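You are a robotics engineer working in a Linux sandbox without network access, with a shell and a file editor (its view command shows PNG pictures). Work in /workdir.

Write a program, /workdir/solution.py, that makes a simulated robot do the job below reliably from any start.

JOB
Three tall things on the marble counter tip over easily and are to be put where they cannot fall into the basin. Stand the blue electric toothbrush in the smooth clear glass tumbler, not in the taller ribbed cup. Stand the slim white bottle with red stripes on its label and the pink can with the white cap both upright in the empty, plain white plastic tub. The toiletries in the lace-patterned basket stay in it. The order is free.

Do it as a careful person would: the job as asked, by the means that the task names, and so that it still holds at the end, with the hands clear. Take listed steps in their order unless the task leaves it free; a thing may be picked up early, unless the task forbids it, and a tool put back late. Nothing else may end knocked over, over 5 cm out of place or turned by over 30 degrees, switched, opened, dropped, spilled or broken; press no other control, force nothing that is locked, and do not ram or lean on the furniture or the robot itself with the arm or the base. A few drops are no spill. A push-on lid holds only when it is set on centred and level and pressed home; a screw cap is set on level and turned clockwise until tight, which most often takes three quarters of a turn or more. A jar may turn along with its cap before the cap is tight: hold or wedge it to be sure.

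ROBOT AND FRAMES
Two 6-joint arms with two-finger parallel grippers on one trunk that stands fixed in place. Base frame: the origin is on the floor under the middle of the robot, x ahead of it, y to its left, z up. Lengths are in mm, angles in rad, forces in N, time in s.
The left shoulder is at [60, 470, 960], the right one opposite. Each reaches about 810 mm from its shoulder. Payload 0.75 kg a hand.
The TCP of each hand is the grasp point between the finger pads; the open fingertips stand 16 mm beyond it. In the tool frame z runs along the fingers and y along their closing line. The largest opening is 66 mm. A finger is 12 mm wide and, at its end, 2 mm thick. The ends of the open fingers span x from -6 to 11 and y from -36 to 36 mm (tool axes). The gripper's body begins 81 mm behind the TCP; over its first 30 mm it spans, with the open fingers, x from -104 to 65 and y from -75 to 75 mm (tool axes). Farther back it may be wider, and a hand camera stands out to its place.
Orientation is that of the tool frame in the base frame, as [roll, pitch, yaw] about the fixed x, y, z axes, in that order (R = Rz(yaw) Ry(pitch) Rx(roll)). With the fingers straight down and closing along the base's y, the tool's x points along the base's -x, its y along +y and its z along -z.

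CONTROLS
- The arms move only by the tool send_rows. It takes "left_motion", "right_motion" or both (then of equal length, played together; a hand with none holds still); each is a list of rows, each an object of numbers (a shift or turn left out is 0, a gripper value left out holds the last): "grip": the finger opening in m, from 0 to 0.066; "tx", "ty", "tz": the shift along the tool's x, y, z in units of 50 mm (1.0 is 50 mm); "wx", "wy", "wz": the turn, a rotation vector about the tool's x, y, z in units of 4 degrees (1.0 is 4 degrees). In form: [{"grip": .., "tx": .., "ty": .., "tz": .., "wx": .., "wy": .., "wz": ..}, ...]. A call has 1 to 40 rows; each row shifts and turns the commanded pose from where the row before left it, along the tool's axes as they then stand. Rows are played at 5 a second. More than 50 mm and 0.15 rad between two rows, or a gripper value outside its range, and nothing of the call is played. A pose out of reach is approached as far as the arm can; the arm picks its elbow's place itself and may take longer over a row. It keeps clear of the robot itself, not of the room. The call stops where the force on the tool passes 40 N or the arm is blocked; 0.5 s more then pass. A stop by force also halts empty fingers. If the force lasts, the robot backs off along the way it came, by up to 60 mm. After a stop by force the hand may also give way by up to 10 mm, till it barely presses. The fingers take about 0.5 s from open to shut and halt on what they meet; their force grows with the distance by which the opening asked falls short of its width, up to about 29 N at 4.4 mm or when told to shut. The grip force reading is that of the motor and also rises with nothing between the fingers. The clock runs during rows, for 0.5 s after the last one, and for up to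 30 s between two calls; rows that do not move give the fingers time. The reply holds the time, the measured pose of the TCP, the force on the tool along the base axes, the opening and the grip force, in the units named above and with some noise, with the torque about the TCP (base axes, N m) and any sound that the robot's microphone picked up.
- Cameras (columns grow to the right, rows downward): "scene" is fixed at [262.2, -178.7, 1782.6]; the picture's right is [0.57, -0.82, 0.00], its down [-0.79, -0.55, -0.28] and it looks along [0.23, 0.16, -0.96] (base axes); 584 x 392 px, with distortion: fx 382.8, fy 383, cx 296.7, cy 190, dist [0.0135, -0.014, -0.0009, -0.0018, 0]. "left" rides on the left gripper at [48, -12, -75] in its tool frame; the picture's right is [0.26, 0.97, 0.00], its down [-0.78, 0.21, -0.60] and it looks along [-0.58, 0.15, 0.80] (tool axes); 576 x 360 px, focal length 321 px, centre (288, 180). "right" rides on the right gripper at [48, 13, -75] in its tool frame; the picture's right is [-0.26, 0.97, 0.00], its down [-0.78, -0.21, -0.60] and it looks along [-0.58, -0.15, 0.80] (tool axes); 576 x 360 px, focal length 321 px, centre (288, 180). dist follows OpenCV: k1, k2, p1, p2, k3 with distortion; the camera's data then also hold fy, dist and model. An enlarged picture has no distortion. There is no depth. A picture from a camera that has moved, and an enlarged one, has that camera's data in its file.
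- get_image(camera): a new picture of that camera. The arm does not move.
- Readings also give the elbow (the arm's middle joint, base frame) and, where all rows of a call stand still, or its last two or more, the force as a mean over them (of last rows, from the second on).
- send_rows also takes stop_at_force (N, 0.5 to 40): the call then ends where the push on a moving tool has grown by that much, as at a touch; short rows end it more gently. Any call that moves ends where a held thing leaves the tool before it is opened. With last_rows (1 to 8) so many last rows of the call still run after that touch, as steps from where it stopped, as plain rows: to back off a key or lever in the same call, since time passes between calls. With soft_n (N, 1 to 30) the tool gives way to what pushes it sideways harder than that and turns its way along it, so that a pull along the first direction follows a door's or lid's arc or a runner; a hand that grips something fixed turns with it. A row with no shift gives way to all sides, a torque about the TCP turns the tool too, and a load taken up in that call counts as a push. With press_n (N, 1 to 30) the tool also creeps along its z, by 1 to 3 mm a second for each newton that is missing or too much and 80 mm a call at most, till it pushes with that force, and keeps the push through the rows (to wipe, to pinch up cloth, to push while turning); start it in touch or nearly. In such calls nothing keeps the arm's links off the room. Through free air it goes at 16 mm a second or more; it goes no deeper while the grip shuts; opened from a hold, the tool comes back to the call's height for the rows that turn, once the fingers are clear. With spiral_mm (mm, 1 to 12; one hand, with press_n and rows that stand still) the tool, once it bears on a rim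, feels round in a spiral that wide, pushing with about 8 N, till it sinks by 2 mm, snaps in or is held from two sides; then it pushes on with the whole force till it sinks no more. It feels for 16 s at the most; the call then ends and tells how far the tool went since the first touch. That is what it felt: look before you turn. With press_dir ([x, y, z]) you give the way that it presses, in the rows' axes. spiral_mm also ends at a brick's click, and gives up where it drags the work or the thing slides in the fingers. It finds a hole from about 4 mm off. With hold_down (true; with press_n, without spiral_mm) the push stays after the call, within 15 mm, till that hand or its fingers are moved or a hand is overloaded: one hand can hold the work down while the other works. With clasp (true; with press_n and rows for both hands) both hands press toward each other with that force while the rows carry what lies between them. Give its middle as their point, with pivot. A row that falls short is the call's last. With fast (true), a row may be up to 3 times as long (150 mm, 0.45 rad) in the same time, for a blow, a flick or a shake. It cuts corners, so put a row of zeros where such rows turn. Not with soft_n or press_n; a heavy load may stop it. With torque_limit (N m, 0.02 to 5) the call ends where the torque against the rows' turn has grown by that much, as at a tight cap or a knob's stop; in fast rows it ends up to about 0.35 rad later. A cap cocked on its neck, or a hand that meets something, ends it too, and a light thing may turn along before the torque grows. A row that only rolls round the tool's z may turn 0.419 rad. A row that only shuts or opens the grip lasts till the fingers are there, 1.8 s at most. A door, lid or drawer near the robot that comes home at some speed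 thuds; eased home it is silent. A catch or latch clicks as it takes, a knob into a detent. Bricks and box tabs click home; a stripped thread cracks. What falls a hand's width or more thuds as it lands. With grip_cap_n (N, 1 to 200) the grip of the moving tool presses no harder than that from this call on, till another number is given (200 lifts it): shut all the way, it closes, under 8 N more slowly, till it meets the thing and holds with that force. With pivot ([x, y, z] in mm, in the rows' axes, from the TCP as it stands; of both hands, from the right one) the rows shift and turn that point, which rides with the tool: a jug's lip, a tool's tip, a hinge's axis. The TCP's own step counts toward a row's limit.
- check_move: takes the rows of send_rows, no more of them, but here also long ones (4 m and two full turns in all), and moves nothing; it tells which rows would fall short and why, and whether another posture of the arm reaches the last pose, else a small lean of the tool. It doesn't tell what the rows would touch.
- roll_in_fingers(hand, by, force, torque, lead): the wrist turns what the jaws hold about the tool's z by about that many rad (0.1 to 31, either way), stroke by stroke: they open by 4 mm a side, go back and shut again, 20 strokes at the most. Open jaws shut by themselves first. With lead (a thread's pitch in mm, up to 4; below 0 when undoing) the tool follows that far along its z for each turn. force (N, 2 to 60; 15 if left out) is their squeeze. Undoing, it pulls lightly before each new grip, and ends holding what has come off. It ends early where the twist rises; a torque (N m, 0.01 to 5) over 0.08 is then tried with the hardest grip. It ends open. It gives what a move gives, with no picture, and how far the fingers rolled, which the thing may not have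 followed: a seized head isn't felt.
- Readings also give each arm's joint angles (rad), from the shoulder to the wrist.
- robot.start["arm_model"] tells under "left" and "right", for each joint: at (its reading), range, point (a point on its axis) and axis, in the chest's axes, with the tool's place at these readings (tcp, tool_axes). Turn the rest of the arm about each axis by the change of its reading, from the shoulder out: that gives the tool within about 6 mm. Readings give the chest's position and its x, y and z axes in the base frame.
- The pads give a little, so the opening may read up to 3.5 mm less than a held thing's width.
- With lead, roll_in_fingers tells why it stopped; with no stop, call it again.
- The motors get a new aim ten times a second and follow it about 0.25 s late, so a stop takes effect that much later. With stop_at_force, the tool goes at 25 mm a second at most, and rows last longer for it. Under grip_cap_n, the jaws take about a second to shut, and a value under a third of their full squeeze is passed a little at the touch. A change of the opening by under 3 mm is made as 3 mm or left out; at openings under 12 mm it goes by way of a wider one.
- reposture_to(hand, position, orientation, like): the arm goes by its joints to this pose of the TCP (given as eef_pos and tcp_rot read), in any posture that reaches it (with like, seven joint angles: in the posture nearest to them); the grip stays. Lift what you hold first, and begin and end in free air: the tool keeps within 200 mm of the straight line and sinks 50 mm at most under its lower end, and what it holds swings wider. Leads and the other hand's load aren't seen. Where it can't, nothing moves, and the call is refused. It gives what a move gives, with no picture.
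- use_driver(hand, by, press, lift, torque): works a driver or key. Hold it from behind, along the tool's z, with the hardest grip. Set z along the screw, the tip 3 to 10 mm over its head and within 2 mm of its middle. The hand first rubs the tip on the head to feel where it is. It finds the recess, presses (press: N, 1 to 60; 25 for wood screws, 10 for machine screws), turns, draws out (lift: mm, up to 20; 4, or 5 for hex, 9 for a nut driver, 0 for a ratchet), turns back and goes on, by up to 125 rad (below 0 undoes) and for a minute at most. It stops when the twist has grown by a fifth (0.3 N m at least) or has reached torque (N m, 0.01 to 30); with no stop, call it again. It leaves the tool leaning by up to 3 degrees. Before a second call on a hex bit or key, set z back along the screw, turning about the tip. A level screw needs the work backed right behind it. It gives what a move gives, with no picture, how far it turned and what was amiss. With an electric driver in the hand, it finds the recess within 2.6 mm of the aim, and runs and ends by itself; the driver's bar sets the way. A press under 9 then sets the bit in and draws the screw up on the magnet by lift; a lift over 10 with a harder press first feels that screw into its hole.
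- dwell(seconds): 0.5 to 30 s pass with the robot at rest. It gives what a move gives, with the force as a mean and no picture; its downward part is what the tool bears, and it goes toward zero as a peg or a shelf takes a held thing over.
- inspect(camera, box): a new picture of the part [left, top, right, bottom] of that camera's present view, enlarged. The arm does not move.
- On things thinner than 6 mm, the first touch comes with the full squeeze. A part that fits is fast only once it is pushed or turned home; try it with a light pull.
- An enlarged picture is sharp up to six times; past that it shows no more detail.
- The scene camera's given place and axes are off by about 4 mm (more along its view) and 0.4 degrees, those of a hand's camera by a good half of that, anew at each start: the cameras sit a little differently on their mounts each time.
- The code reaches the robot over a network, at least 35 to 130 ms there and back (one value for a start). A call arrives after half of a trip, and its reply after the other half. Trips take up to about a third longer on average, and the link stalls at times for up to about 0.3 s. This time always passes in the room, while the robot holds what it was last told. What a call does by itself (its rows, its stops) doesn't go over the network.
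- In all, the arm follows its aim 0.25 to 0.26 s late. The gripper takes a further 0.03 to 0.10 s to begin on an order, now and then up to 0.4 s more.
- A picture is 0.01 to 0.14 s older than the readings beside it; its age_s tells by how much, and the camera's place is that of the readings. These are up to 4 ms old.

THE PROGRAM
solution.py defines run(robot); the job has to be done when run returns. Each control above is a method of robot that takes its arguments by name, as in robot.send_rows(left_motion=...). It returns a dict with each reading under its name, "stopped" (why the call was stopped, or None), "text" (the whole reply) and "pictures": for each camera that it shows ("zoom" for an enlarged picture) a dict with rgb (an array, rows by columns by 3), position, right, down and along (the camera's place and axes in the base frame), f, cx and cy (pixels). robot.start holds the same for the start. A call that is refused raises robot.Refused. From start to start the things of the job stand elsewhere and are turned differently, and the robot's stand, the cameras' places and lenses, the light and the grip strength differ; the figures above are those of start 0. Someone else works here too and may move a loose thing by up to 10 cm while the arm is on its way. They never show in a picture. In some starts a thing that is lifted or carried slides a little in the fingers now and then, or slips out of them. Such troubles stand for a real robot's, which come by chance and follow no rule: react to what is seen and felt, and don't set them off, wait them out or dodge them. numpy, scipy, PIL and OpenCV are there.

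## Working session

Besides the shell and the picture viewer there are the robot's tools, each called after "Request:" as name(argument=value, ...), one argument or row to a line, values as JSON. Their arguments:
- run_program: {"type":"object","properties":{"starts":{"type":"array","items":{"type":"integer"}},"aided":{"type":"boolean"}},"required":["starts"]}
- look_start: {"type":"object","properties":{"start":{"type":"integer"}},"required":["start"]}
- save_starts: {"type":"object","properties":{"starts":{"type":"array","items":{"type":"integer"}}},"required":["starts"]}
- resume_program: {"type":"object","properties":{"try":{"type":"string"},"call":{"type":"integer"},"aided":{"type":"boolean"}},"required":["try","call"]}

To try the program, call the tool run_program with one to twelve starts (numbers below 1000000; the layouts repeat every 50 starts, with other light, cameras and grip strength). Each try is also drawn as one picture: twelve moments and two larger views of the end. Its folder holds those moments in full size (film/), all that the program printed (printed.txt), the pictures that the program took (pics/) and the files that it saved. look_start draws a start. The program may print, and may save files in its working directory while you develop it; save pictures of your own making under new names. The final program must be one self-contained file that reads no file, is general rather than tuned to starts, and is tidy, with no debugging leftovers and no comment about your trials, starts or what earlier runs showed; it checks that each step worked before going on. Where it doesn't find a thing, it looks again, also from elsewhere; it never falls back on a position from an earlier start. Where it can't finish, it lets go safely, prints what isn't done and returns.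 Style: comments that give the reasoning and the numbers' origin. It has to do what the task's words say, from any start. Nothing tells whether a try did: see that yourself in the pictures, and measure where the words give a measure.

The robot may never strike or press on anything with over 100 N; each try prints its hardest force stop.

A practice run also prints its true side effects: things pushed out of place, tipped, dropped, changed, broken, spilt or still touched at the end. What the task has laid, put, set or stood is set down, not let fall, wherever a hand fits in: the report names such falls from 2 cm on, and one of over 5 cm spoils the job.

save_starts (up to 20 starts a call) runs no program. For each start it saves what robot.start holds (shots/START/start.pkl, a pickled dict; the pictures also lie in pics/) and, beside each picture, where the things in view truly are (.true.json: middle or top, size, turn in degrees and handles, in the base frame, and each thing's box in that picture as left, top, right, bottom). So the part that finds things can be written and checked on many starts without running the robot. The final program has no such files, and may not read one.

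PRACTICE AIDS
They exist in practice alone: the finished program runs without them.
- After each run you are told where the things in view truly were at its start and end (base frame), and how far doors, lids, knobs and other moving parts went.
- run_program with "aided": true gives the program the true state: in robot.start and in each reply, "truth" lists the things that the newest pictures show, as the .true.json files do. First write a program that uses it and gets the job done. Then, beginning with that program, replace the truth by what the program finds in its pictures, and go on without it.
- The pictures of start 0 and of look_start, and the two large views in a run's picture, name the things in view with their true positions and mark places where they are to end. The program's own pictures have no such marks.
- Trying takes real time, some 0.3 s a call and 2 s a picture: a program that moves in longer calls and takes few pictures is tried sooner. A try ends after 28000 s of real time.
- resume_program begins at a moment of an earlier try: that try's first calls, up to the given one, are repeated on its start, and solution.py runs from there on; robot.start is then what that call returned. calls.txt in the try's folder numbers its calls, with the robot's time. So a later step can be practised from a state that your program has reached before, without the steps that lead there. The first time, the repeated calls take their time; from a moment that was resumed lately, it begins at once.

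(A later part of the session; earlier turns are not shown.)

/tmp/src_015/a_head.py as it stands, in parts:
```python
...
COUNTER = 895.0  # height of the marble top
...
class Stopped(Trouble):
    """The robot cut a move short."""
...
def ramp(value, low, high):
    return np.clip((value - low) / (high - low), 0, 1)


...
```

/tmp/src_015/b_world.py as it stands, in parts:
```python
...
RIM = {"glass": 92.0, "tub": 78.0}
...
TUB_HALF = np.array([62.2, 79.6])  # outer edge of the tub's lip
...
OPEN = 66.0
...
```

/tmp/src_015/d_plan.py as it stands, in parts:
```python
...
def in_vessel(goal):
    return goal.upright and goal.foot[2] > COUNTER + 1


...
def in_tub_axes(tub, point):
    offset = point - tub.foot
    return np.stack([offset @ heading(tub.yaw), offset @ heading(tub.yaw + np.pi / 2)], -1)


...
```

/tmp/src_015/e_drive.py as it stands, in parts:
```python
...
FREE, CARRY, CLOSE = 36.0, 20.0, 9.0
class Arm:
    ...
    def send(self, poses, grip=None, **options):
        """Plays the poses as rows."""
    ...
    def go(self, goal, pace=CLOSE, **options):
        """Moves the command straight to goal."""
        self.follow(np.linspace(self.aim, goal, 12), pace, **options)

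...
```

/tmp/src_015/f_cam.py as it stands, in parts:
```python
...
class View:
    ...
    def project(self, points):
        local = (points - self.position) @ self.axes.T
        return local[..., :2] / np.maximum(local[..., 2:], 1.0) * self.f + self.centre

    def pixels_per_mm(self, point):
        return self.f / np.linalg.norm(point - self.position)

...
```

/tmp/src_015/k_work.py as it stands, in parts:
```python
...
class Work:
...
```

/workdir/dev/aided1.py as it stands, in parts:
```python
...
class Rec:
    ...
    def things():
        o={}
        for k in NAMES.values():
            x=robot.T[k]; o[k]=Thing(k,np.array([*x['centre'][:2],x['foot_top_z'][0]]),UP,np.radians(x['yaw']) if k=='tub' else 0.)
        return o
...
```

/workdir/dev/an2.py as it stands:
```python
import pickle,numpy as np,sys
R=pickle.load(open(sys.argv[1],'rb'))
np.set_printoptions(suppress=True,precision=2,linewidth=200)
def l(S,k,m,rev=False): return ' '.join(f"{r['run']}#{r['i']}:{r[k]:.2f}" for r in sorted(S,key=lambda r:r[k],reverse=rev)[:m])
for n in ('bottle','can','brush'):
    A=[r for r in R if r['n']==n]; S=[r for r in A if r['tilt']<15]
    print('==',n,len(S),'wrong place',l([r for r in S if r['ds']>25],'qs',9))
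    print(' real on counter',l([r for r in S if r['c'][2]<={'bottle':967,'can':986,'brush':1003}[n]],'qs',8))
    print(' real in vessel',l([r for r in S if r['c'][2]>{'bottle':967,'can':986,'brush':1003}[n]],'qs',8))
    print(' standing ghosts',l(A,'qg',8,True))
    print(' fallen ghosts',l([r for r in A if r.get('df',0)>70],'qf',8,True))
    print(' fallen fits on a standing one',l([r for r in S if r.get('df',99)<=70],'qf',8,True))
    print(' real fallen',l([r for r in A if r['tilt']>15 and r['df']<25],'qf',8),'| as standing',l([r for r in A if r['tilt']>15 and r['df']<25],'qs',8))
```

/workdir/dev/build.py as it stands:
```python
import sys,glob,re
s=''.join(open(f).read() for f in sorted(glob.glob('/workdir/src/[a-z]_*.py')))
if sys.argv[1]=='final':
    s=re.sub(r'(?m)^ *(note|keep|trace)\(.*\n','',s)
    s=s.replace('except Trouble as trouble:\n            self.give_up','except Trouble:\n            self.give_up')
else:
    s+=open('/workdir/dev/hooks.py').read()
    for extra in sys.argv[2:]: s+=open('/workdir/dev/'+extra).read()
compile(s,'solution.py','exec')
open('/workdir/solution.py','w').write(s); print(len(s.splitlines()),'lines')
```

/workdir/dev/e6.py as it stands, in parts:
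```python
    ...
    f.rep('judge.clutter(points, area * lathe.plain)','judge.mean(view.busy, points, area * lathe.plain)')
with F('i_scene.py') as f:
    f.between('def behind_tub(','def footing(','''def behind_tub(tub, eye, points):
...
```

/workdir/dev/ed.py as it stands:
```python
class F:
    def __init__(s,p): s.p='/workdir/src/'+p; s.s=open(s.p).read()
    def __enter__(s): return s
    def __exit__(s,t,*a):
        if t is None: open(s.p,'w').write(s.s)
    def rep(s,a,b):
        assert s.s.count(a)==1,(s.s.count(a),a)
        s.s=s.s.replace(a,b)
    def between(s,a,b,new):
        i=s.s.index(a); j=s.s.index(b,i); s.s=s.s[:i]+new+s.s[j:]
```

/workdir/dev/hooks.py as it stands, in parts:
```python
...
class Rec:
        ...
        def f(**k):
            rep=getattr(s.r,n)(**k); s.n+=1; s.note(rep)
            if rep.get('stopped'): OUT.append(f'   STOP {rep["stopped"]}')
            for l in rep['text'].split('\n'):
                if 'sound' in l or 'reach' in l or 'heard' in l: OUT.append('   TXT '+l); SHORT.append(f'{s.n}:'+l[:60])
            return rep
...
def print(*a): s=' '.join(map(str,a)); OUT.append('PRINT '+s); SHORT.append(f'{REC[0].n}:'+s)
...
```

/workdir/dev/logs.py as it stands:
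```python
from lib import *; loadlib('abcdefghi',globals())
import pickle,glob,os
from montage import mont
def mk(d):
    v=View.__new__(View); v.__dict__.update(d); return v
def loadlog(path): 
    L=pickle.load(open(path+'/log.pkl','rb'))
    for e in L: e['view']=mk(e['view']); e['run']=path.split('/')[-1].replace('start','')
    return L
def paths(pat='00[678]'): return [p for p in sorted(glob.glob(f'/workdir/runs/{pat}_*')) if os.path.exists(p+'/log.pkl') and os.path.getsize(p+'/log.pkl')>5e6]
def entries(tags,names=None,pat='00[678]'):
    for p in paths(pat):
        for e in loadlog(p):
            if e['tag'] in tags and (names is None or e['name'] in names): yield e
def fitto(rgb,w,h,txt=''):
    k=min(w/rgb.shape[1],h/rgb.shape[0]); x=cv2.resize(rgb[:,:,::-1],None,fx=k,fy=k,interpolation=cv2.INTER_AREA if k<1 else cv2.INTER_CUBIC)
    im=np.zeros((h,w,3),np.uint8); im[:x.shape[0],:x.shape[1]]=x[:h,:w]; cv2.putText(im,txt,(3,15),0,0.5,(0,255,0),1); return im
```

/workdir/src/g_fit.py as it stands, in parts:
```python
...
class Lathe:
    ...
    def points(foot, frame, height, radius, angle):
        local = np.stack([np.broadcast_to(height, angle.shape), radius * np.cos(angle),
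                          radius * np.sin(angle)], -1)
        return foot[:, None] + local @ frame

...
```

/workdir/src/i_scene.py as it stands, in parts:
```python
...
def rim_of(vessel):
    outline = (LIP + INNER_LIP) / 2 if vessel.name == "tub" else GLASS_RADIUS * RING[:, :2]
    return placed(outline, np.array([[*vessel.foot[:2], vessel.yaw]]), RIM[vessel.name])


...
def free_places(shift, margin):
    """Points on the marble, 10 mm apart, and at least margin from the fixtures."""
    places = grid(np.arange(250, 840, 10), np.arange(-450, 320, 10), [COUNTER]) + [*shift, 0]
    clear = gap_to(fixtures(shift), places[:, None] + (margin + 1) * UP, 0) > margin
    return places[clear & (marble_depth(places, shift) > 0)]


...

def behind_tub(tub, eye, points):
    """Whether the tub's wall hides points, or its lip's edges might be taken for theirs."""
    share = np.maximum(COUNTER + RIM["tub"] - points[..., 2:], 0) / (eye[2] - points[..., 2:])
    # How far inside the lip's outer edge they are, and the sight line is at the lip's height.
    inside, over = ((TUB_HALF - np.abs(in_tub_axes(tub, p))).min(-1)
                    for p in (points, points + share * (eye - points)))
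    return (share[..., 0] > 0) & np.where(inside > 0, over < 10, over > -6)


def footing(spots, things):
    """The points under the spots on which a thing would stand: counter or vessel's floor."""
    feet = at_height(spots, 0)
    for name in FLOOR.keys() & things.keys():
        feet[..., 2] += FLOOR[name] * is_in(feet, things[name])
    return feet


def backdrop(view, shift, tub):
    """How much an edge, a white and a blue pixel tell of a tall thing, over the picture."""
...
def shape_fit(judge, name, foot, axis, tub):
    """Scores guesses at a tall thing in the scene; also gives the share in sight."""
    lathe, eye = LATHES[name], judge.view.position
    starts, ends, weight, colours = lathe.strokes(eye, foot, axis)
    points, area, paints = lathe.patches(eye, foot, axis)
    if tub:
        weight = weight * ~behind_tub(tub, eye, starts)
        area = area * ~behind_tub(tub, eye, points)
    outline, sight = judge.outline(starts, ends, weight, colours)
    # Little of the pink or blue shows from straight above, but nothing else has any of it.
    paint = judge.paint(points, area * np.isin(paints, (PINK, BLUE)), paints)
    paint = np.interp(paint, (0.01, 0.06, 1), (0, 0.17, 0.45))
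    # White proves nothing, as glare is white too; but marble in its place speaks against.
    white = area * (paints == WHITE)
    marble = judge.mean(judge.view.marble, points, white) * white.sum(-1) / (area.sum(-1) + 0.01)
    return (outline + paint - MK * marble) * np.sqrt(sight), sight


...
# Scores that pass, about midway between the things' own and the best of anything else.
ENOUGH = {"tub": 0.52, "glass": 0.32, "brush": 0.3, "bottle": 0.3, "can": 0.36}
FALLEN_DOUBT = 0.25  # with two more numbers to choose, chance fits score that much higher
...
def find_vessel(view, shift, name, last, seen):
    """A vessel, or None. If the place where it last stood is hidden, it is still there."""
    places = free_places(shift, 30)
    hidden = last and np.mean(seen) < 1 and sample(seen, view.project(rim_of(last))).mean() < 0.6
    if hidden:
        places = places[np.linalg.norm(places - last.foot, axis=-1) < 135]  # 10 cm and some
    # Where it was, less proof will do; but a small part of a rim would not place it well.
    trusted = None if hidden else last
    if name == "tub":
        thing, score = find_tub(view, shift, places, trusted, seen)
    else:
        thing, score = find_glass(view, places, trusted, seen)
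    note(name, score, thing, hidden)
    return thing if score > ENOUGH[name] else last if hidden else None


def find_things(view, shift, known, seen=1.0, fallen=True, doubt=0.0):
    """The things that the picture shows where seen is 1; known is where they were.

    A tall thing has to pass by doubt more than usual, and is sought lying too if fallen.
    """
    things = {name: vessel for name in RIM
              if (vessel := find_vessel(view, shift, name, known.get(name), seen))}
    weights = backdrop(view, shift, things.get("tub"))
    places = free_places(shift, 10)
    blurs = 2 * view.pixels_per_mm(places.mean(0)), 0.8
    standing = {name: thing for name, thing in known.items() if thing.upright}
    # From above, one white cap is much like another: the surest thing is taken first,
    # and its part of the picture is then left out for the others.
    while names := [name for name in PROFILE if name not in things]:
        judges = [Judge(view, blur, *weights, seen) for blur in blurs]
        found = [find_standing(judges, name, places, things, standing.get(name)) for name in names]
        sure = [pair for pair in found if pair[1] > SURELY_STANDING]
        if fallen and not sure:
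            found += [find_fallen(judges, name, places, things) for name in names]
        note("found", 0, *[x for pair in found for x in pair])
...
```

View /tmp/show.png

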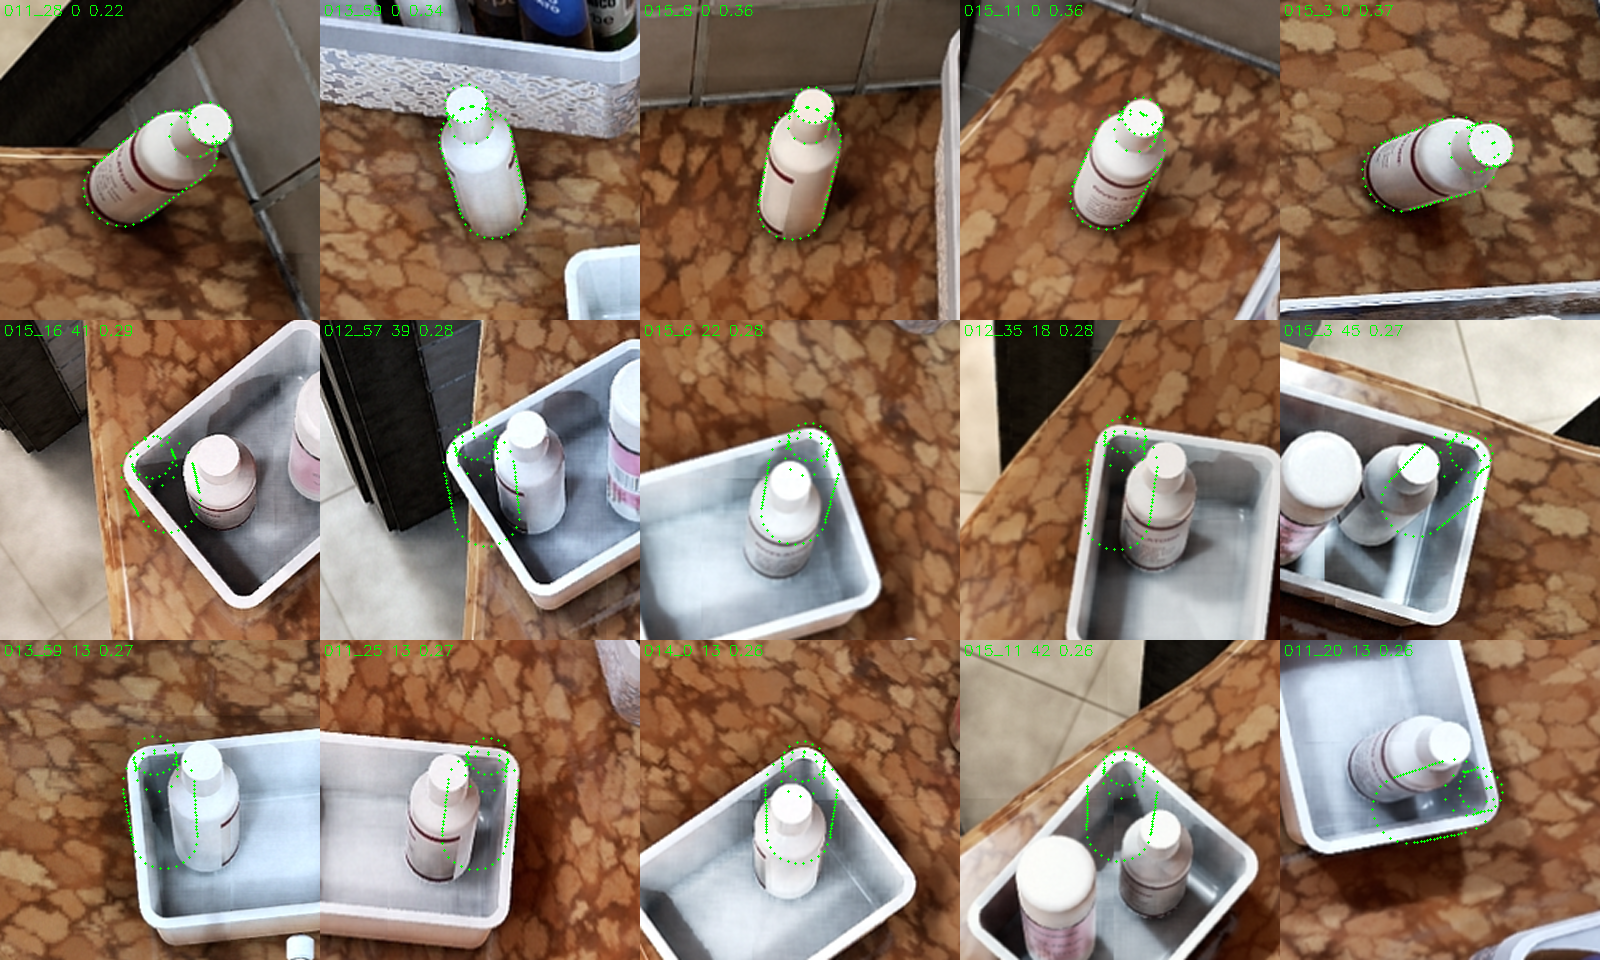

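```bash
cd /workdir/dev; cat > e7.py <<'E'
from ed import F
with F('i_scene.py') as f:
    f.between('def behind_tub(','def footing(','''def behind_tub(tub, eye, points):
    """Whether the tub's wall is in the way: the sight line crosses it once below the lip."""
    share = np.maximum(COUNTER + RIM["tub"] - points[..., 2:], 0) / (eye[2] - points[..., 2:])
    inside, over = ((np.abs(in_tub_axes(tub, p)) < TUB_HALF).all(-1)
                    for p in (points, points + share * (eye - points)))
    return inside != over


def lip_mask(view, tub):
    """1 on the tub's lip and 3 mm round it. Its white edges would pass for a bottle's."""
    pixels = view.project(rim_of(tub)).astype(np.int32)
    width = int(14 * view.pixels_per_mm(tub.foot))
    return cv2.polylines(np.zeros(view.rgb.shape[:2], np.float32), pixels, True, 1, width)


''')
    f.rep('''    # White proves nothing, as glare is white too; but marble in its place speaks against.
''','''    # White proves nothing, as glare is white too; but marble in its place speaks against.
    # In the shade, up to a third of a white thing takes on the marble's tint.
''')
    f.rep('MK * marble','0.35 * ramp(marble, 0.33, 0.9)')
    f.rep('''    weights = backdrop(view, shift, things.get("tub"))
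    places = free_places(shift, 10)
''','''    weights = backdrop(view, shift, things.get("tub"))
    if "tub" in things:
        seen = seen * (1 - lip_mask(view, things["tub"]))
    places = free_places(shift, 10)
''')
E
python e7.py || exit; sed -i "s/^        seen=1.0$/        seen=1-lip_mask(v,ves['tub'])/" tfall2.py; rm /tmp/fall2.log; (time python tfall2.py /tmp/fall2.pkl 0.35) > /tmp/fall2.log 2>&1 &
sleep 5; for i in $(seq 56); do [ -s /tmp/fall2.log ] && break; sleep 10; done
```

```text
(no output)
```

```bash
cd /workdir/dev; for i in $(seq 56); do [ -s /tmp/fall2.log ] && break; sleep 10; done; cat /tmp/fall2.log; python an2.py /tmp/fall2.pkl;  python /tmp/v2.py /tmp/fall2.pkl >/dev/null
```

```text
160

real	8m35.808s
user	16m51.135s
sys	0m3.676s
== bottle 107 wrong place 
 real on counter 011_28#0:0.31 013_59#0:0.34 011_24#0:0.37 015_3#0:0.39 015_4#0:0.39 015_11#0:0.40 015_15#32:0.40 011_25#0:0.40
 real in vessel 015_15#47:0.22 012_34#13:0.27 011_24#55:0.27 014_14#12:0.29 011_26#39:0.31 013_56#13:0.31 011_19#32:0.31 012_56#13:0.32
 standing ghosts 012_52#28:0.24 015_13#52:0.23 015_20#0:0.22 013_52#27:0.22 012_30#43:0.21 013_30#15:0.21 012_30#56:0.21 013_58#47:0.20
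 fallen ghosts 015_15#0:0.18 012_33#26:0.12 015_4#26:0.12 015_9#14:0.12 015_9#0:0.12 012_30#56:0.12 015_4#0:0.11 013_30#43:0.11
 fallen fits on a standing one 011_27#0:0.28 012_32#0:0.26 012_34#0:0.25 012_55#0:0.25 012_32#7:0.23 011_20#0:0.23 015_20#0:0.23 013_52#0:0.23
 real fallen 015_15#20:0.31 014_7#47:0.42 012_52#28:0.48 014_7#33:0.54 | as standing 015_15#20:0.16 014_7#47:0.19 014_7#33:0.19 012_52#28:0.24
== can 21 wrong place 
 real on counter 011_28#0:0.64 015_18#0:0.67 015_15#0:0.68 015_9#0:0.71 011_30#0:0.71 011_24#0:0.72 011_21#0:0.74 015_3#0:0.76
 real in vessel 
 standing ghosts 015_4#0:0.55 011_20#0:0.46 015_20#0:0.46 015_15#0:0.44 011_25#0:0.44 011_19#0:0.44 011_30#0:0.43 011_27#0:0.42
 fallen ghosts 
 fallen fits on a standing one 
 real fallen 014_0#20:0.66 014_14#19:0.76 | as standing 014_0#20:0.43 014_14#19:0.44
== brush 21 wrong place 
 real on counter 015_11#0:0.34 015_8#0:0.47 015_3#0:0.49 011_28#0:0.53 011_31#0:0.58 015_13#0:0.62 015_20#0:0.66 011_20#0:0.66
 real in vessel 
 standing ghosts 011_28#0:0.30 015_9#0:0.21 011_25#0:0.19 011_21#0:0.19 011_29#0:0.19 015_13#0:0.18 011_19#0:0.18 015_11#0:0.18
 fallen ghosts 011_29#39:0.17
 fallen fits on a standing one 
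 real fallen 014_1#37:0.78 | as standing 014_1#37:0.43
```

View /tmp/show.png

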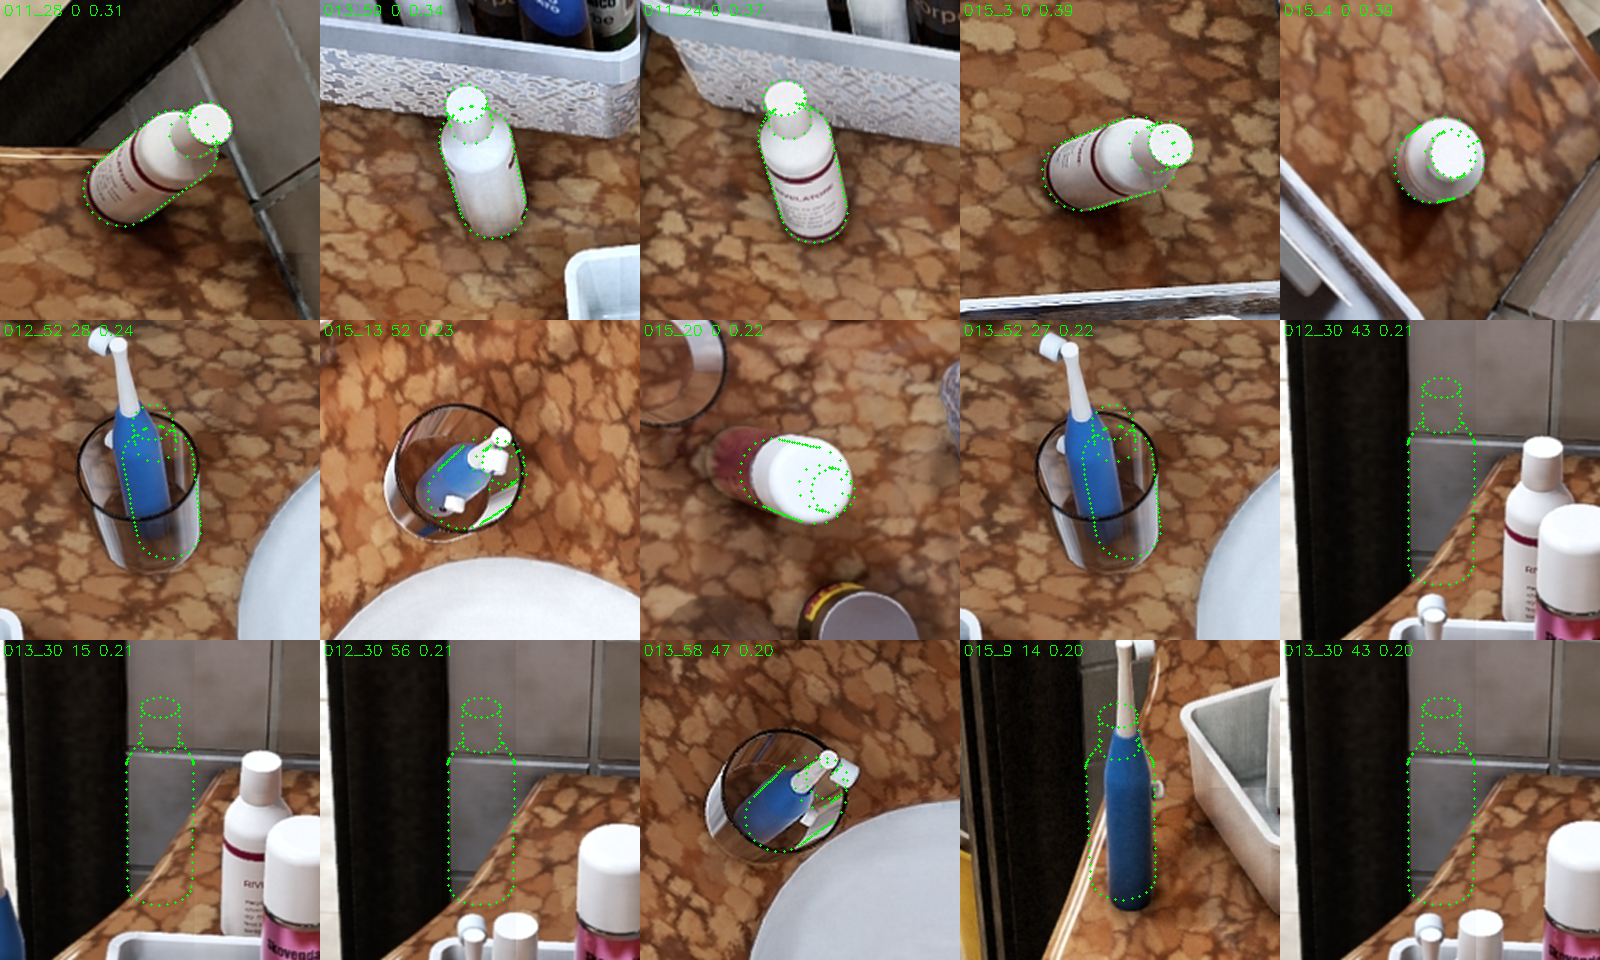

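```bash
cd /workdir/dev; cat > e8.py <<'E'
from ed import F
with F('i_scene.py') as f:
    f.rep('"bottle": 0.3, "can": 0.36}','"bottle": 0.27, "can": 0.36}')
    f.rep('''    return thing if score > ENOUGH[name] else last if hidden else None
''','''    if hidden:  # the arm's own edges lend themselves to chance fits
        return thing if score > ENOUGH[name] + 0.1 else last
    return thing if score > ENOUGH[name] else None
''')
E
python e8.py; cat > drop2.py <<'E'


# ---- practice only: let go of one thing over its vessel, to exercise the recovery ----
ST={}
_carry=Work.carry
def _drop_carry(self,arm,job,hold):
    if 'rng' not in ST:
        ST['rng']=rng=np.random.default_rng(int(abs(self.scene_camera.position[2]*10)))
        ST['victim']=str(rng.choice(['bottle','bottle','brush','can','can']))
    rng=ST['rng']; job=_carry(self,arm,job,hold)
    if job.name==ST['victim'] and 'done' not in ST and in_vessel(job.goal):
        ST['done']=True
        a=rng.uniform(0,2*np.pi); k=rng.choice([0,0.2])
        arm.go(arm.aim+[0,0,5,0,k*np.cos(a),k*np.sin(a)],CARRY)
        arm.send(np.tile(arm.aim,(5,1)),[OPEN]*5)
        print('DROP',job.name,k)
        arm.width=0.0
        raise Stopped('the held thing left the tool')
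    return job
Work.carry=_drop_carry
E
python build.py dev drop2.py
```

```text
1907 lines
```

Request:
run_program(
  starts=[61,62,63,64,65,66,67,68,69,70,71,72],
  aided=true,
)

```text
start 61: the program ran to its end; ended at 2766 s after 1245 calls; force stops 0; side effects: developer tipped; developer was dropped, not set down; picture: runs/016_start61/film.png
truly, at the start (base frame, mm): electric toothbrush middle [514.0, -247.0, 1002.0], turned -27.0 degrees; tooth glass top [600.0, -210.0, 907.0], turned 180.0 degrees; colour developer bottle middle [577.0, 136.0, 966.0], turned 25.0 degrees; white plastic tub top [466.0, -88.0, 899.0], turned 162.0 degrees; hair mousse can middle [684.0, -210.0, 985.0], turned 14.0 degrees; white plastic tub middle [466.0, -88.0, 934.0], turned 162.0 degrees; electric toothbrush head middle [509.0, -258.0, 1103.0], turned to -0.0 degrees (shut 0.0, open 360.0); washing machine power key middle [221.0, -829.0, 768.0], slid to -0.0 (shut 0.0, open 4.0); washing machine half load key middle [181.0, -829.0, 768.0], slid to -0.0 (shut 0.0, open 4.0); electric toothbrush button middle [505.0, -265.0, 985.0], slid to -0.0 (shut 0.0, open 4.0); tooth glass middle [600.0, -210.0, 941.0], turned 180.0 degrees; hair gel tube middle [712.0, 14.0, 1015.0], turned -135.0 degrees; deodorant stick middle [714.0, 93.0, 985.0], turned -110.0 degrees
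truly, at the end (base frame, mm): electric toothbrush middle [597.0, -212.0, 1014.0], turned -27.0 degrees; tooth glass top [600.0, -210.0, 907.0], turned 180.0 degrees; colour developer bottle middle [461.0, -92.0, 921.0], turned -49.0 degrees; white plastic tub top [465.0, -91.0, 899.0], turned 163.0 degrees; hair mousse can middle [678.0, -262.0, 985.0], turned -13.0 degrees; white plastic tub middle [465.0, -91.0, 934.0], turned 163.0 degrees
truly, parts that move: electric toothbrush head turns from 0 (shut) to 360 (open) degrees: -0 at the start, -0 to -0 on the way, -0 at the end; washing machine power key slides from 0 (shut) to 4 (open) mm: -0 at the start, -0 to -0 on the way, -0 at the end; washing machine half load key slides from 0 (shut) to 4 (open) mm: -0 at the start, -0 to -0 on the way, -0 at the end; electric toothbrush button slides from 0 (shut) to 4 (open) mm: -0 at the start, -0 to -0 on the way, -0 at the end; basin hot tap turns from 0 (shut) to 180 (open) degrees: 0 at the start, 0 to 0 on the way, 0 at the end; basin plug rod slides from 0 (shut) to 20 (open) mm: -0 at the start, -0 to -0 on the way, -0 at the end; basin plug slides from 0 (shut) to 8 (open) mm: 8 at the start, 8 to 8 on the way, 8 at the end; basin cold tap turns from 0 (shut) to 180 (open) degrees: 0 at the start, 0 to 0 on the way, 0 at the end
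cpu 1319 38:DROP bottle 0.2 | 40:the held thing left the tool; looking again | 105:the can does not come to rest at its place; looking again | 169:the can does not come to rest at its place; looking again | 231:the can does not come to rest at its place; looking again | 297:the can does not come to rest at its place; looking again | 360:the can does not come to rest at its place; looking again | 426:the can does not come to rest at its place; looking again | 488:the can does not come to rest at its place; looking again | 551:the can does not come to rest at its place; looking again | 614:the can does not come to rest at its place; looking again | 681:the can does not come to rest at its place; looking again | 823:the hand does not get to its place | 835:the can does not come to rest at its place; looking again | 902:the can does not come to rest at its place; looking again | 988:the hand does not

start 62: the program ran to its end; ended at 277 s after 178 calls; force stops 0; side effects: none; picture: runs/016_start62/film.png
truly, at the start (base frame, mm): electric toothbrush middle [479.0, -229.0, 1002.0], turned -114.0 degrees; tooth glass top [594.0, -240.0, 907.0], turned 136.0 degrees; colour developer bottle middle [488.0, 136.0, 966.0], turned -11.0 degrees; white plastic tub top [441.0, -115.0, 899.0], turned -101.0 degrees; hair mousse can middle [586.0, -63.0, 985.0], turned 95.0 degrees; white plastic tub middle [441.0, -115.0, 934.0], turned -101.0 degrees; electric toothbrush head middle [468.0, -224.0, 1103.0], turned to -0.0 degrees (shut 0.0, open 360.0); electric toothbrush button middle [461.0, -221.0, 985.0], slid to -0.0 (shut 0.0, open 4.0); deodorant stick middle [714.0, 93.0, 985.0], turned -110.0 degrees; hair gel tube middle [712.0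, 14.0, 1015.0], turned -135.0 degrees
truly, at the end (base frame, mm): electric toothbrush middle [586.0, -240.0, 1014.0], turned -122.0 degrees; colour developer bottle middle [410.0, -96.0, 970.0], turned -71.0 degrees; white plastic tub top [440.0, -115.0, 899.0], turned -101.0 degrees; hair mousse can middle [473.0, -137.0, 989.0], turned 94.0 degrees; white plastic tub middle [440.0, -115.0, 934.0], turned -101.0 degrees; electric toothbrush head middle [576.0, -234.0, 1115.0], turned to 0.0 degrees (shut 0.0, open 360.0)
truly, parts that move: electric toothbrush head turns from 0 (shut) to 360 (open) degrees: -0 at the start, -0 to -0 on the way, 0 at the end; electric toothbrush button slides from 0 (shut) to 4 (open) mm: -0 at the start, -0 to -0 on the way, -0 at the end; basin hot tap turns from 0 (shut) to 180 (open) degrees: 0 at the start, 0 to 0 on the way, 0 at the end; basin plug slides from 0 (shut) to 8 (open) mm: 8 at the start, 8 to 8 on the way, 8 at the end; basin plug rod slides from 0 (shut) to 20 (open) mm: -0 at the start, -0 to -0 on the way, -0 at the end
cpu 105 126:DROP bottle 0.2 | 128:the held thing left the tool; looking again

start 63: the program ran to its end; ended at 322 s after 180 calls; force stops 0; side effects: none; picture: runs/016_start63/film.png
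truly, at the start (base frame, mm): electric toothbrush middle [459.0, -79.0, 1002.0], turned -31.0 degrees; tooth glass top [552.0, -147.0, 907.0], turned -49.0 degrees; colour developer bottle middle [525.0, 200.0, 966.0], turned 164.0 degrees; white plastic tub top [488.0, 52.0, 899.0], turned 179.0 degrees; hair mousse can middle [596.0, -9.0, 985.0], turned 102.0 degrees; electric toothbrush head middle [453.0, -89.0, 1103.0], turned to 0.0 degrees (shut 0.0, open 360.0); white plastic tub middle [488.0, 52.0, 934.0], turned 179.0 degrees; washing machine half load key middle [182.0, -729.0, 768.0], slid to -0.0 (shut 0.0, open 4.0); tooth glass middle [552.0, -147.0, 941.0], turned -49.0 degrees; hair colour box middle [635.0, -995.0, 972.0], turned -172.0 degrees
truly, at the end (base frame, mm): electric toothbrush middle [554.0, -148.0, 1014.0], turned -36.0 degrees; colour developer bottle middle [475.0, 88.0, 970.0], turned 136.0 degrees; hair mousse can middle [504.0, 19.0, 989.0], turned 111.0 degrees; electric toothbrush head middle [547.0, -158.0, 1115.0], turned to 0.0 degrees (shut 0.0, open 360.0); white plastic tub middle [488.0, 52.0, 934.0], turned 179.0 degrees; electric toothbrush button middle [542.0, -164.0, 997.0], slid to -0.0 (shut 0.0, open 4.0); door lever middle [-321.0, -271.0, 1100.0], turned to -0.0 degrees (shut 0.0, open 35.0)
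truly, parts that move: electric toothbrush head turns from 0 (shut) to 360 (open) degrees: 0 at the start, 0 to 0 on the way, 0 at the end; washing machine half load key slides from 0 (shut) to 4 (open) mm: -0 at the start, -0 to -0 on the way, -0 at the end; door thumb turn turns from 0 (shut) to 90 (open) degrees: -0 at the start, -0 to -0 on the way, -0 at the end; door lever turns from 0 (shut) to 35 (open) degrees: -0 at the start, -0 to -0 on the way, -0 at the end; electric toothbrush button slides from 0 (shut) to 4 (open) mm: -0 at the start, -0 to -0 on the way, -0 at the end; basin hot tap turns from 0 (shut) to 180 (open) degrees: 0 at the start, 0 to 0 on the way, 0 at the end
cpu 143 129:heard: thud | 129:DROP bottle 0.2 | 131:the held thing left the tool; looking again

start 64: the program ran to its end; ended at 313 s after 180 calls; force stops 0; side effects: none; picture: runs/016_start64/film.png
truly, at the start (base frame, mm): electric toothbrush middle [385.0, -126.0, 1002.0], turned -84.0 degrees; tooth glass top [510.0, -161.0, 907.0], turned -113.0 degrees; colour developer bottle middle [504.0, 118.0, 966.0], turned 37.0 degrees; white plastic tub top [500.0, -20.0, 899.0], turned -180.0 degrees; hair mousse can middle [613.0, -53.0, 985.0], turned 169.0 degrees; electric toothbrush head middle [373.0, -127.0, 1103.0], turned to -0.0 degrees (shut 0.0, open 360.0); electric toothbrush button middle [366.0, -128.0, 985.0], slid to -0.0 (shut 0.0, open 4.0); tooth glass middle [510.0, -161.0, 941.0], turned -113.0 degrees; white plastic tub middle [500.0, -20.0, 934.0], turned -180.0 degrees; hair gel tube middle [712.0, 64.0, 1015.0], turned -135.0 degrees
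truly, at the end (base frame, mm): electric toothbrush middle [509.0, -164.0, 1014.0], turned -91.0 degrees; colour developer bottle middle [484.0, 9.0, 970.0], turned 23.0 degrees; hair mousse can middle [513.0, -52.0, 989.0], turned -175.0 degrees; electric toothbrush head middle [497.0, -164.0, 1115.0], turned to -0.0 degrees (shut 0.0, open 360.0); electric toothbrush button middle [490.0, -163.0, 997.0], slid to -0.0 (shut 0.0, open 4.0); tooth glass middle [510.0, -161.0, 941.0], turned -113.0 degrees
truly, parts that move: electric toothbrush head turns from 0 (shut) to 360 (open) degrees: -0 at the start, -0 to -0 on the way, -0 at the end; electric toothbrush button slides from 0 (shut) to 4 (open) mm: -0 at the start, -0 to -0 on the way, -0 at the end; basin hot tap turns from 0 (shut) to 180 (open) degrees: 0 at the start, 0 to 0 on the way, 0 at the end
cpu 138 84:heard: thud | 84:DROP can 0.0 | 86:the held thing left the tool; looking again

start 65: the program ran to its end; ended at 393 s after 235 calls; force stops 1, the hardest at 40 N; side effects: none; picture: runs/016_start65/film.png
truly, at the start (base frame, mm): electric toothbrush middle [497.0, -159.0, 1002.0], turned -156.0 degrees; tooth glass top [594.0, -184.0, 907.0], turned 146.0 degrees; colour developer bottle middle [595.0, 217.0, 966.0], turned -113.0 degrees; white plastic tub top [500.0, 18.0, 899.0], turned 139.0 degrees; hair mousse can middle [635.0, -60.0, 985.0], turned -163.0 degrees; electric toothbrush head middle [492.0, -148.0, 1103.0], turned to -0.0 degrees (shut 0.0, open 360.0); electric toothbrush button middle [489.0, -142.0, 985.0], slid to -0.0 (shut 0.0, open 4.0); white plastic tub middle [500.0, 18.0, 934.0], turned 139.0 degrees; tooth glass middle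 [594.0, -184.0, 941.0], turned 146.0 degrees
truly, at the end (base frame, mm): electric toothbrush middle [582.0, -185.0, 1014.0], turned -163.0 degrees; colour developer bottle middle [487.0, 50.0, 970.0], turned -152.0 degrees; hair mousse can middle [457.0, -16.0, 989.0], turned -155.0 degrees; white plastic tub middle [477.0, 0.0, 934.0], turned 137.0 degrees
truly, parts that move: electric toothbrush head turns from 0 (shut) to 360 (open) degrees: -0 at the start, -0 to -0 on the way, -0 at the end; electric toothbrush button slides from 0 (shut) to 4 (open) mm: -0 at the start, -0 to -0 on the way, -0 at the end; basin hot tap turns from 0 (shut) to 180 (open) degrees: 0 at the start, 0 to 0 on the way, 0 at the end
cpu 181 132:DROP can 0.2 | 134:the held thing left the tool; looking again | 162:the right arm was stopped: stopped in row 4 (right hand): the force on the tool passed its limit at 40 N (the readings are from after the stop); the commanded pose is now the measured one

start 66: the program ran to its end; ended at 462 s after 278 calls; force stops 1, the hardest at 40 N; side effects: none; picture: runs/016_start66/film.png
truly, at the start (base frame, mm): electric toothbrush middle [523.0, -113.0, 1002.0], turned 169.0 degrees; tooth glass top [600.0, -110.0, 907.0], turned -180.0 degrees; colour developer bottle middle [533.0, 242.0, 966.0], turned -62.0 degrees; white plastic tub top [478.0, 17.0, 899.0], turned -87.0 degrees; hair mousse can middle [605.0, 81.0, 985.0], turned 3.0 degrees; white plastic tub middle [478.0, 17.0, 934.0], turned -87.0 degrees; electric toothbrush head middle [525.0, -101.0, 1103.0], turned to -0.0 degrees (shut 0.0, open 360.0); hair colour box middle [635.0, -995.0, 972.0], turned -172.0 degrees; tooth glass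 middle [600.0, -110.0, 941.0], turned -180.0 degrees
truly, at the end (base frame, mm): electric toothbrush middle [599.0, -107.0, 1014.0], turned 169.0 degrees; tooth glass top [600.0, -110.0, 907.0], turned -180.0 degrees; colour developer bottle middle [510.0, 23.0, 970.0], turned -92.0 degrees; hair mousse can middle [450.0, -9.0, 989.0], turned 100.0 degrees; white plastic tub middle [479.0, 11.0, 934.0], turned -87.0 degrees
truly, parts that move: electric toothbrush head turns from 0 (shut) to 360 (open) degrees: -0 at the start, -0 to -0 on the way, -0 at the end; electric toothbrush button slides from 0 (shut) to 4 (open) mm: -0 at the start, -0 to -0 on the way, -0 at the end; basin hot tap turns from 0 (shut) to 180 (open) degrees: 0 at the start, 0 to 0 on the way, 0 at the end; basin plug slides from 0 (shut) to 8 (open) mm: 8 at the start, 8 to 8 on the way, 8 at the end
cpu 188 78:DROP can 0.2 | 80:the held thing left the tool; looking again | 111:the right arm was stopped: stopped in row 4 (right hand): the force on the tool passed its limit at 40 N (the readings are from after the stop); the commanded pose is now the measured one; looking again | 183:the left arm was stopped: stopped in row 1 (left hand): the held thing left the tool; the commanded pose is now the measured one; looking again

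start 67: the program ran to its end; ended at 391 s after 170 calls; force stops 0; side effects: developer tipped; developer was dropped, not set down; picture: runs/016_start67/film.png
truly, at the start (base frame, mm): electric toothbrush middle [438.0, -202.0, 1002.0], turned -41.0 degrees; tooth glass top [536.0, -188.0, 907.0], turned -88.0 degrees; colour developer bottle middle [598.0, 136.0, 966.0], turned 37.0 degrees; white plastic tub top [452.0, -39.0, 899.0], turned 58.0 degrees; hair mousse can middle [613.0, -27.0, 985.0], turned -78.0 degrees; white plastic tub middle [452.0, -39.0, 934.0], turned 58.0 degrees; electric toothbrush head middle [430.0, -211.0, 1103.0], turned to -0.0 degrees (shut 0.0, open 360.0); electric toothbrush button middle [425.0, -217.0, 985.0], slid to -0.0 (shut 0.0, open 4.0); tooth glass middle [536.0, -188.0, 941.0], turned -88.0 degrees; hair gel tube middle [712.0, 64.0, 1015.0], turned -135.0 degrees
truly, at the end (base frame, mm): electric toothbrush middle [534.0, -188.0, 1014.0], turned -48.0 degrees; colour developer bottle middle [460.0, -78.0, 956.0], turned 35.0 degrees; white plastic tub top [452.0, -39.0, 899.0], turned 58.0 degrees; hair mousse can middle [490.0, -42.0, 989.0], turned -81.0 degrees; electric toothbrush head middle [525.0, -196.0, 1115.0], turned to 0.0 degrees (shut 0.0, open 360.0); white plastic tub middle [452.0, -39.0, 934.0], turned 58.0 degrees; electric toothbrush button middle [519.0, -201.0, 997.0], slid to -0.0 (shut 0.0, open 4.0)
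truly, parts that move: electric toothbrush head turns from 0 (shut) to 360 (open) degrees: -0 at the start, -0 to -0 on the way, 0 at the end; electric toothbrush button slides from 0 (shut) to 4 (open) mm: -0 at the start, -0 to -0 on the way, -0 at the end; basin plug slides from 0 (shut) to 8 (open) mm: 8 at the start, 8 to 8 on the way, 8 at the end; basin hot tap turns from 0 (shut) to 180 (open) degrees: 0 at the start, 0 to 0 on the way, 0 at the end; basin plug rod slides from 0 (shut) to 20 (open) mm: -0 at the start, -0 to -0 on the way, -0 at the end
cpu 194 125:heard: thud | 125:DROP bottle 0.0 | 127:the held thing left the tool; looking again | 159:the fingers did not close on the bottle; looking again

start 68: the program ran to its end; ended at 636 s after 197 calls; force stops 0; side effects: developer tipped; developer was dropped, not set down; picture: runs/016_start68/film.png
truly, at the start (base frame, mm): electric toothbrush middle [526.0, -219.0, 1002.0], turned 87.0 degrees; tooth glass top [599.0, -245.0, 907.0], turned 1.0 degrees; colour developer bottle middle [548.0, 102.0, 966.0], turned 126.0 degrees; white plastic tub top [482.0, -105.0, 899.0], turned 97.0 degrees; hair mousse can middle [706.0, -152.0, 985.0], turned -77.0 degrees; electric toothbrush head middle [538.0, -220.0, 1103.0], turned to 0.0 degrees (shut 0.0, open 360.0); electric toothbrush button middle [545.0, -220.0, 985.0], slid to -0.0 (shut 0.0, open 4.0); white plastic tub middle [482.0, -105.0, 934.0], turned 97.0 degrees; tooth glass middle [599.0, -245.0, 941.0], turned 1.0 degrees; hair gel tube middle [712.0, -36.0, 1015.0], turned -135.0 degrees; deodorant stick middle [714.0, 43.0, 985.0], turned -110.0 degrees
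truly, at the end (base frame, mm): electric toothbrush middle [598.0, -247.0, 1014.0], turned 80.0 degrees; colour developer bottle middle [536.0, -123.0, 960.0], turned 11.0 degrees; white plastic tub top [487.0, -116.0, 899.0], turned 99.0 degrees; hair mousse can middle [458.0, -107.0, 989.0], turned -74.0 degrees; white plastic tub middle [487.0, -116.0, 934.0], turned 99.0 degrees
truly, parts that move: electric toothbrush head turns from 0 (shut) to 360 (open) degrees: 0 at the start, 0 to 0 on the way, -0 at the end; electric toothbrush button slides from 0 (shut) to 4 (open) mm: -0 at the start, -0 to -0 on the way, -0 at the end; basin plug rod slides from 0 (shut) to 20 (open) mm: -0 at the start, -0 to -0 on the way, -0 at the end
cpu 486 34:heard: thud | 34:DROP bottle 0.0 | 36:the held thing left the tool; looking again | 52:the bottle is not before the fingers; looking again | 197:Not done: the bottle is not seen standing in the tub.

start 69: the program ran to its end; ended at 1020 s after 290 calls; force stops 0; side effects: developer tipped; developer was dropped, not set down; picture: runs/016_start69/film.png
truly, at the start (base frame, mm): electric toothbrush middle [399.0, -92.0, 1002.0], turned 104.0 degrees; tooth glass top [501.0, -101.0, 907.0], turned -32.0 degrees; colour developer bottle middle [577.0, 269.0, 966.0], turned -89.0 degrees; white plastic tub top [488.0, 74.0, 899.0], turned 152.0 degrees; hair mousse can middle [613.0, -17.0, 985.0], turned -102.0 degrees; white plastic tub middle [488.0, 74.0, 934.0], turned 152.0 degrees; electric toothbrush head middle [411.0, -89.0, 1103.0], turned to 0.0 degrees (shut 0.0, open 360.0); tooth glass middle [501.0, -101.0, 941.0], turned -32.0 degrees; hair gel tube middle [712.0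, 114.0, 1015.0], turned -135.0 degrees; deodorant stick middle [714.0, 193.0, 985.0], turned -110.0 degrees; hair colour box middle [635.0, -995.0, 972.0], turned -172.0 degrees; dental floss card middle [719.0, 258.0, 968.0], turned -95.0 degrees
truly, at the end (base frame, mm): electric toothbrush middle [499.0, -102.0, 1014.0], turned 96.0 degrees; tooth glass top [501.0, -101.0, 907.0], turned -32.0 degrees; colour developer bottle middle [524.0, 14.0, 956.0], turned -63.0 degrees; white plastic tub top [509.0, 33.0, 899.0], turned 176.0 degrees; hair mousse can middle [530.0, 68.0, 989.0], turned -51.0 degrees; electric toothbrush head middle [511.0, -101.0, 1115.0], turned to 0.0 degrees (shut 0.0, open 360.0); tooth glass middle [501.0, -101.0, 941.0], turned -32.0 degrees
truly, parts that move: electric toothbrush head turns from 0 (shut) to 360 (open) degrees: 0 at the start, 0 to 0 on the way, 0 at the end; basin hot tap turns from 0 (shut) to 180 (open) degrees: 0 at the start, 0 to 0 on the way, 0 at the end; basin plug slides from 0 (shut) to 8 (open) mm: 8 at the start, 8 to 8 on the way, 8 at the end
cpu 717 129:DROP bottle 0.2 | 131:the held thing left the tool; looking again | 147:the bottle is not before the fingers; looking again | 173:the bottle is not before the fingers; looking again | 197:the bottle is not before the fingers; looking again | 218:the bottle is not before the fingers; looking again | 249:the bottle is not before the fingers; looking again | 290:Not done: the bottle is not seen standing in the tub.

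start 70: the program ran to its end; ended at 352 s after 209 calls; force stops 1, the hardest at 40 N; side effects: none; picture: runs/016_start70/film.png
truly, at the start (base frame, mm): electric toothbrush middle [517.0, -86.0, 1002.0], turned -176.0 degrees; tooth glass top [600.0, -110.0, 907.0], turned 180.0 degrees; colour developer bottle middle [506.0, 180.0, 966.0], turned 0.0 degrees; white plastic tub top [513.0, 62.0, 899.0], turned 79.0 degrees; hair mousse can middle [684.0, -74.0, 985.0], turned 37.0 degrees; electric toothbrush head middle [516.0, -74.0, 1103.0], turned to 0.0 degrees (shut 0.0, open 360.0); electric toothbrush button middle [516.0, -67.0, 985.0], slid to -0.0 (shut 0.0, open 4.0); white plastic tub middle [513.0, 62.0, 934.0], turned 79.0 degrees; tooth glass middle [600.0, -110.0, 941.0], turned 180.0 degrees
truly, at the end (base frame, mm): electric toothbrush middle [598.0, -112.0, 1014.0], turned 163.0 degrees; colour developer bottle middle [546.0, 71.0, 970.0], turned -9.0 degrees; white plastic tub top [513.0, 62.0, 899.0], turned 79.0 degrees; hair mousse can middle [478.0, 63.0, 989.0], turned 33.0 degrees
truly, parts that move: electric toothbrush head turns from 0 (shut) to 360 (open) degrees: 0 at the start, 0 to 0 on the way, -0 at the end; electric toothbrush button slides from 0 (shut) to 4 (open) mm: -0 at the start, -0 to -0 on the way, -0 at the end
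cpu 145 25:the left arm was stopped: stopped in row 1 (left hand): the held thing left the tool; the commanded pose is now the measured one | 27:the bottle slid in the fingers; looking again | 95:the right arm was stopped: stopped in row 4 (right hand): the force on the tool passed its limit at 40 N (the readings are from after the stop); the commanded pose is now the measured one | 159:heard: thud | 159:DROP brush 0.0 | 161:the held thing left the tool; looking again

start 71: the program ran to its end; ended at 501 s after 185 calls; force stops 0; side effects: developer tipped; developer was dropped, not set down; picture: runs/016_start71/film.png
truly, at the start (base frame, mm): electric toothbrush middle [437.0, -147.0, 1002.0], turned 44.0 degrees; tooth glass top [572.0, -178.0, 907.0], turned 175.0 degrees; colour developer bottle middle [610.0, 254.0, 966.0], turned 150.0 degrees; white plastic tub top [488.0, -16.0, 899.0], turned -20.0 degrees; hair mousse can middle [684.0, -71.0, 985.0], turned 56.0 degrees; electric toothbrush head middle [445.0, -156.0, 1103.0], turned to -0.0 degrees (shut 0.0, open 360.0); white plastic tub middle [488.0, -16.0, 934.0], turned -20.0 degrees
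truly, at the end (base frame, mm): electric toothbrush middle [568.0, -181.0, 1014.0], turned 30.0 degrees; tooth glass top [572.0, -178.0, 907.0], turned 175.0 degrees; colour developer bottle middle [502.0, -46.0, 951.0], turned -163.0 degrees; hair mousse can middle [535.0, 9.0, 989.0], turned 32.0 degrees
truly, parts that move: electric toothbrush head turns from 0 (shut) to 360 (open) degrees: -0 at the start, -0 to -0 on the way, 0 at the end; electric toothbrush button slides from 0 (shut) to 4 (open) mm: -0 at the start, -0 to -0 on the way, -0 at the end; basin hot tap turns from 0 (shut) to 180 (open) degrees: 0 at the start, 0 to 0 on the way, 0 at the end; basin plug slides from 0 (shut) to 8 (open) mm: 8 at the start, 8 to 8 on the way, 8 at the end; basin plug rod slides from 0 (shut) to 20 (open) mm: -0 at the start, -0 to -0 on the way, -0 at the end
cpu 297 34:heard: thud | 34:DROP bottle 0.0 | 36:the held thing left the tool; looking again | 185:Not done: the bottle is not seen standing in the tub.

start 72: the program ran to its end; ended at 269 s after 179 calls; force stops 0; side effects: none; picture: runs/016_start72/film.png
truly, at the start (base frame, mm): electric toothbrush middle [382.0, -191.0, 1002.0], turned -46.0 degrees; colour developer bottle middle [533.0, 55.0, 966.0], turned -128.0 degrees; white plastic tub top [508.0, -64.0, 899.0], turned -94.0 degrees; hair mousse can middle [638.0, -145.0, 985.0], turned -118.0 degrees; electric toothbrush head middle [373.0, -199.0, 1103.0], turned to 0.0 degrees (shut 0.0, open 360.0); electric toothbrush button middle [368.0, -205.0, 985.0], slid to -0.0 (shut 0.0, open 4.0); white plastic tub middle [508.0, -64.0, 934.0], turned -94.0 degrees; tooth glass middle [535.0, -258.0,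 941.0], turned 28.0 degrees; hair gel tube middle [712.0, 14.0, 1015.0], turned -135.0 degrees; deodorant stick middle [714.0, 93.0, 985.0], turned -110.0 degrees
truly, at the end (base frame, mm): electric toothbrush middle [534.0, -258.0, 1014.0], turned -70.0 degrees; tooth glass top [535.0, -258.0, 907.0], turned 28.0 degrees; colour developer bottle middle [477.0, -51.0, 970.0], turned -151.0 degrees; hair mousse can middle [539.0, -80.0, 989.0], turned -102.0 degrees; electric toothbrush head middle [523.0, -262.0, 1115.0], turned to 0.0 degrees (shut 0.0, open 360.0); electric toothbrush button middle [516.0, -264.0, 997.0], slid to -0.0 (shut 0.0, open 4.0); white plastic tub middle [508.0, -64.0, 934.0], turned -94.0 degrees
truly, parts that move: electric toothbrush head turns from 0 (shut) to 360 (open) degrees: 0 at the start, 0 to 0 on the way, 0 at the end; electric toothbrush button slides from 0 (shut) to 4 (open) mm: -0 at the start, -0 to -0 on the way, -0 at the end; basin hot tap turns from 0 (shut) to 180 (open) degrees: 0 at the start, 0 to 0 on the way, 0 at the end; basin plug rod slides from 0 (shut) to 20 (open) mm: -0 at the start, -0 to -0 on the way, -0 at the end
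cpu 95 81:DROP brush 0.0 | 83:the held thing left the tool; looking again
```

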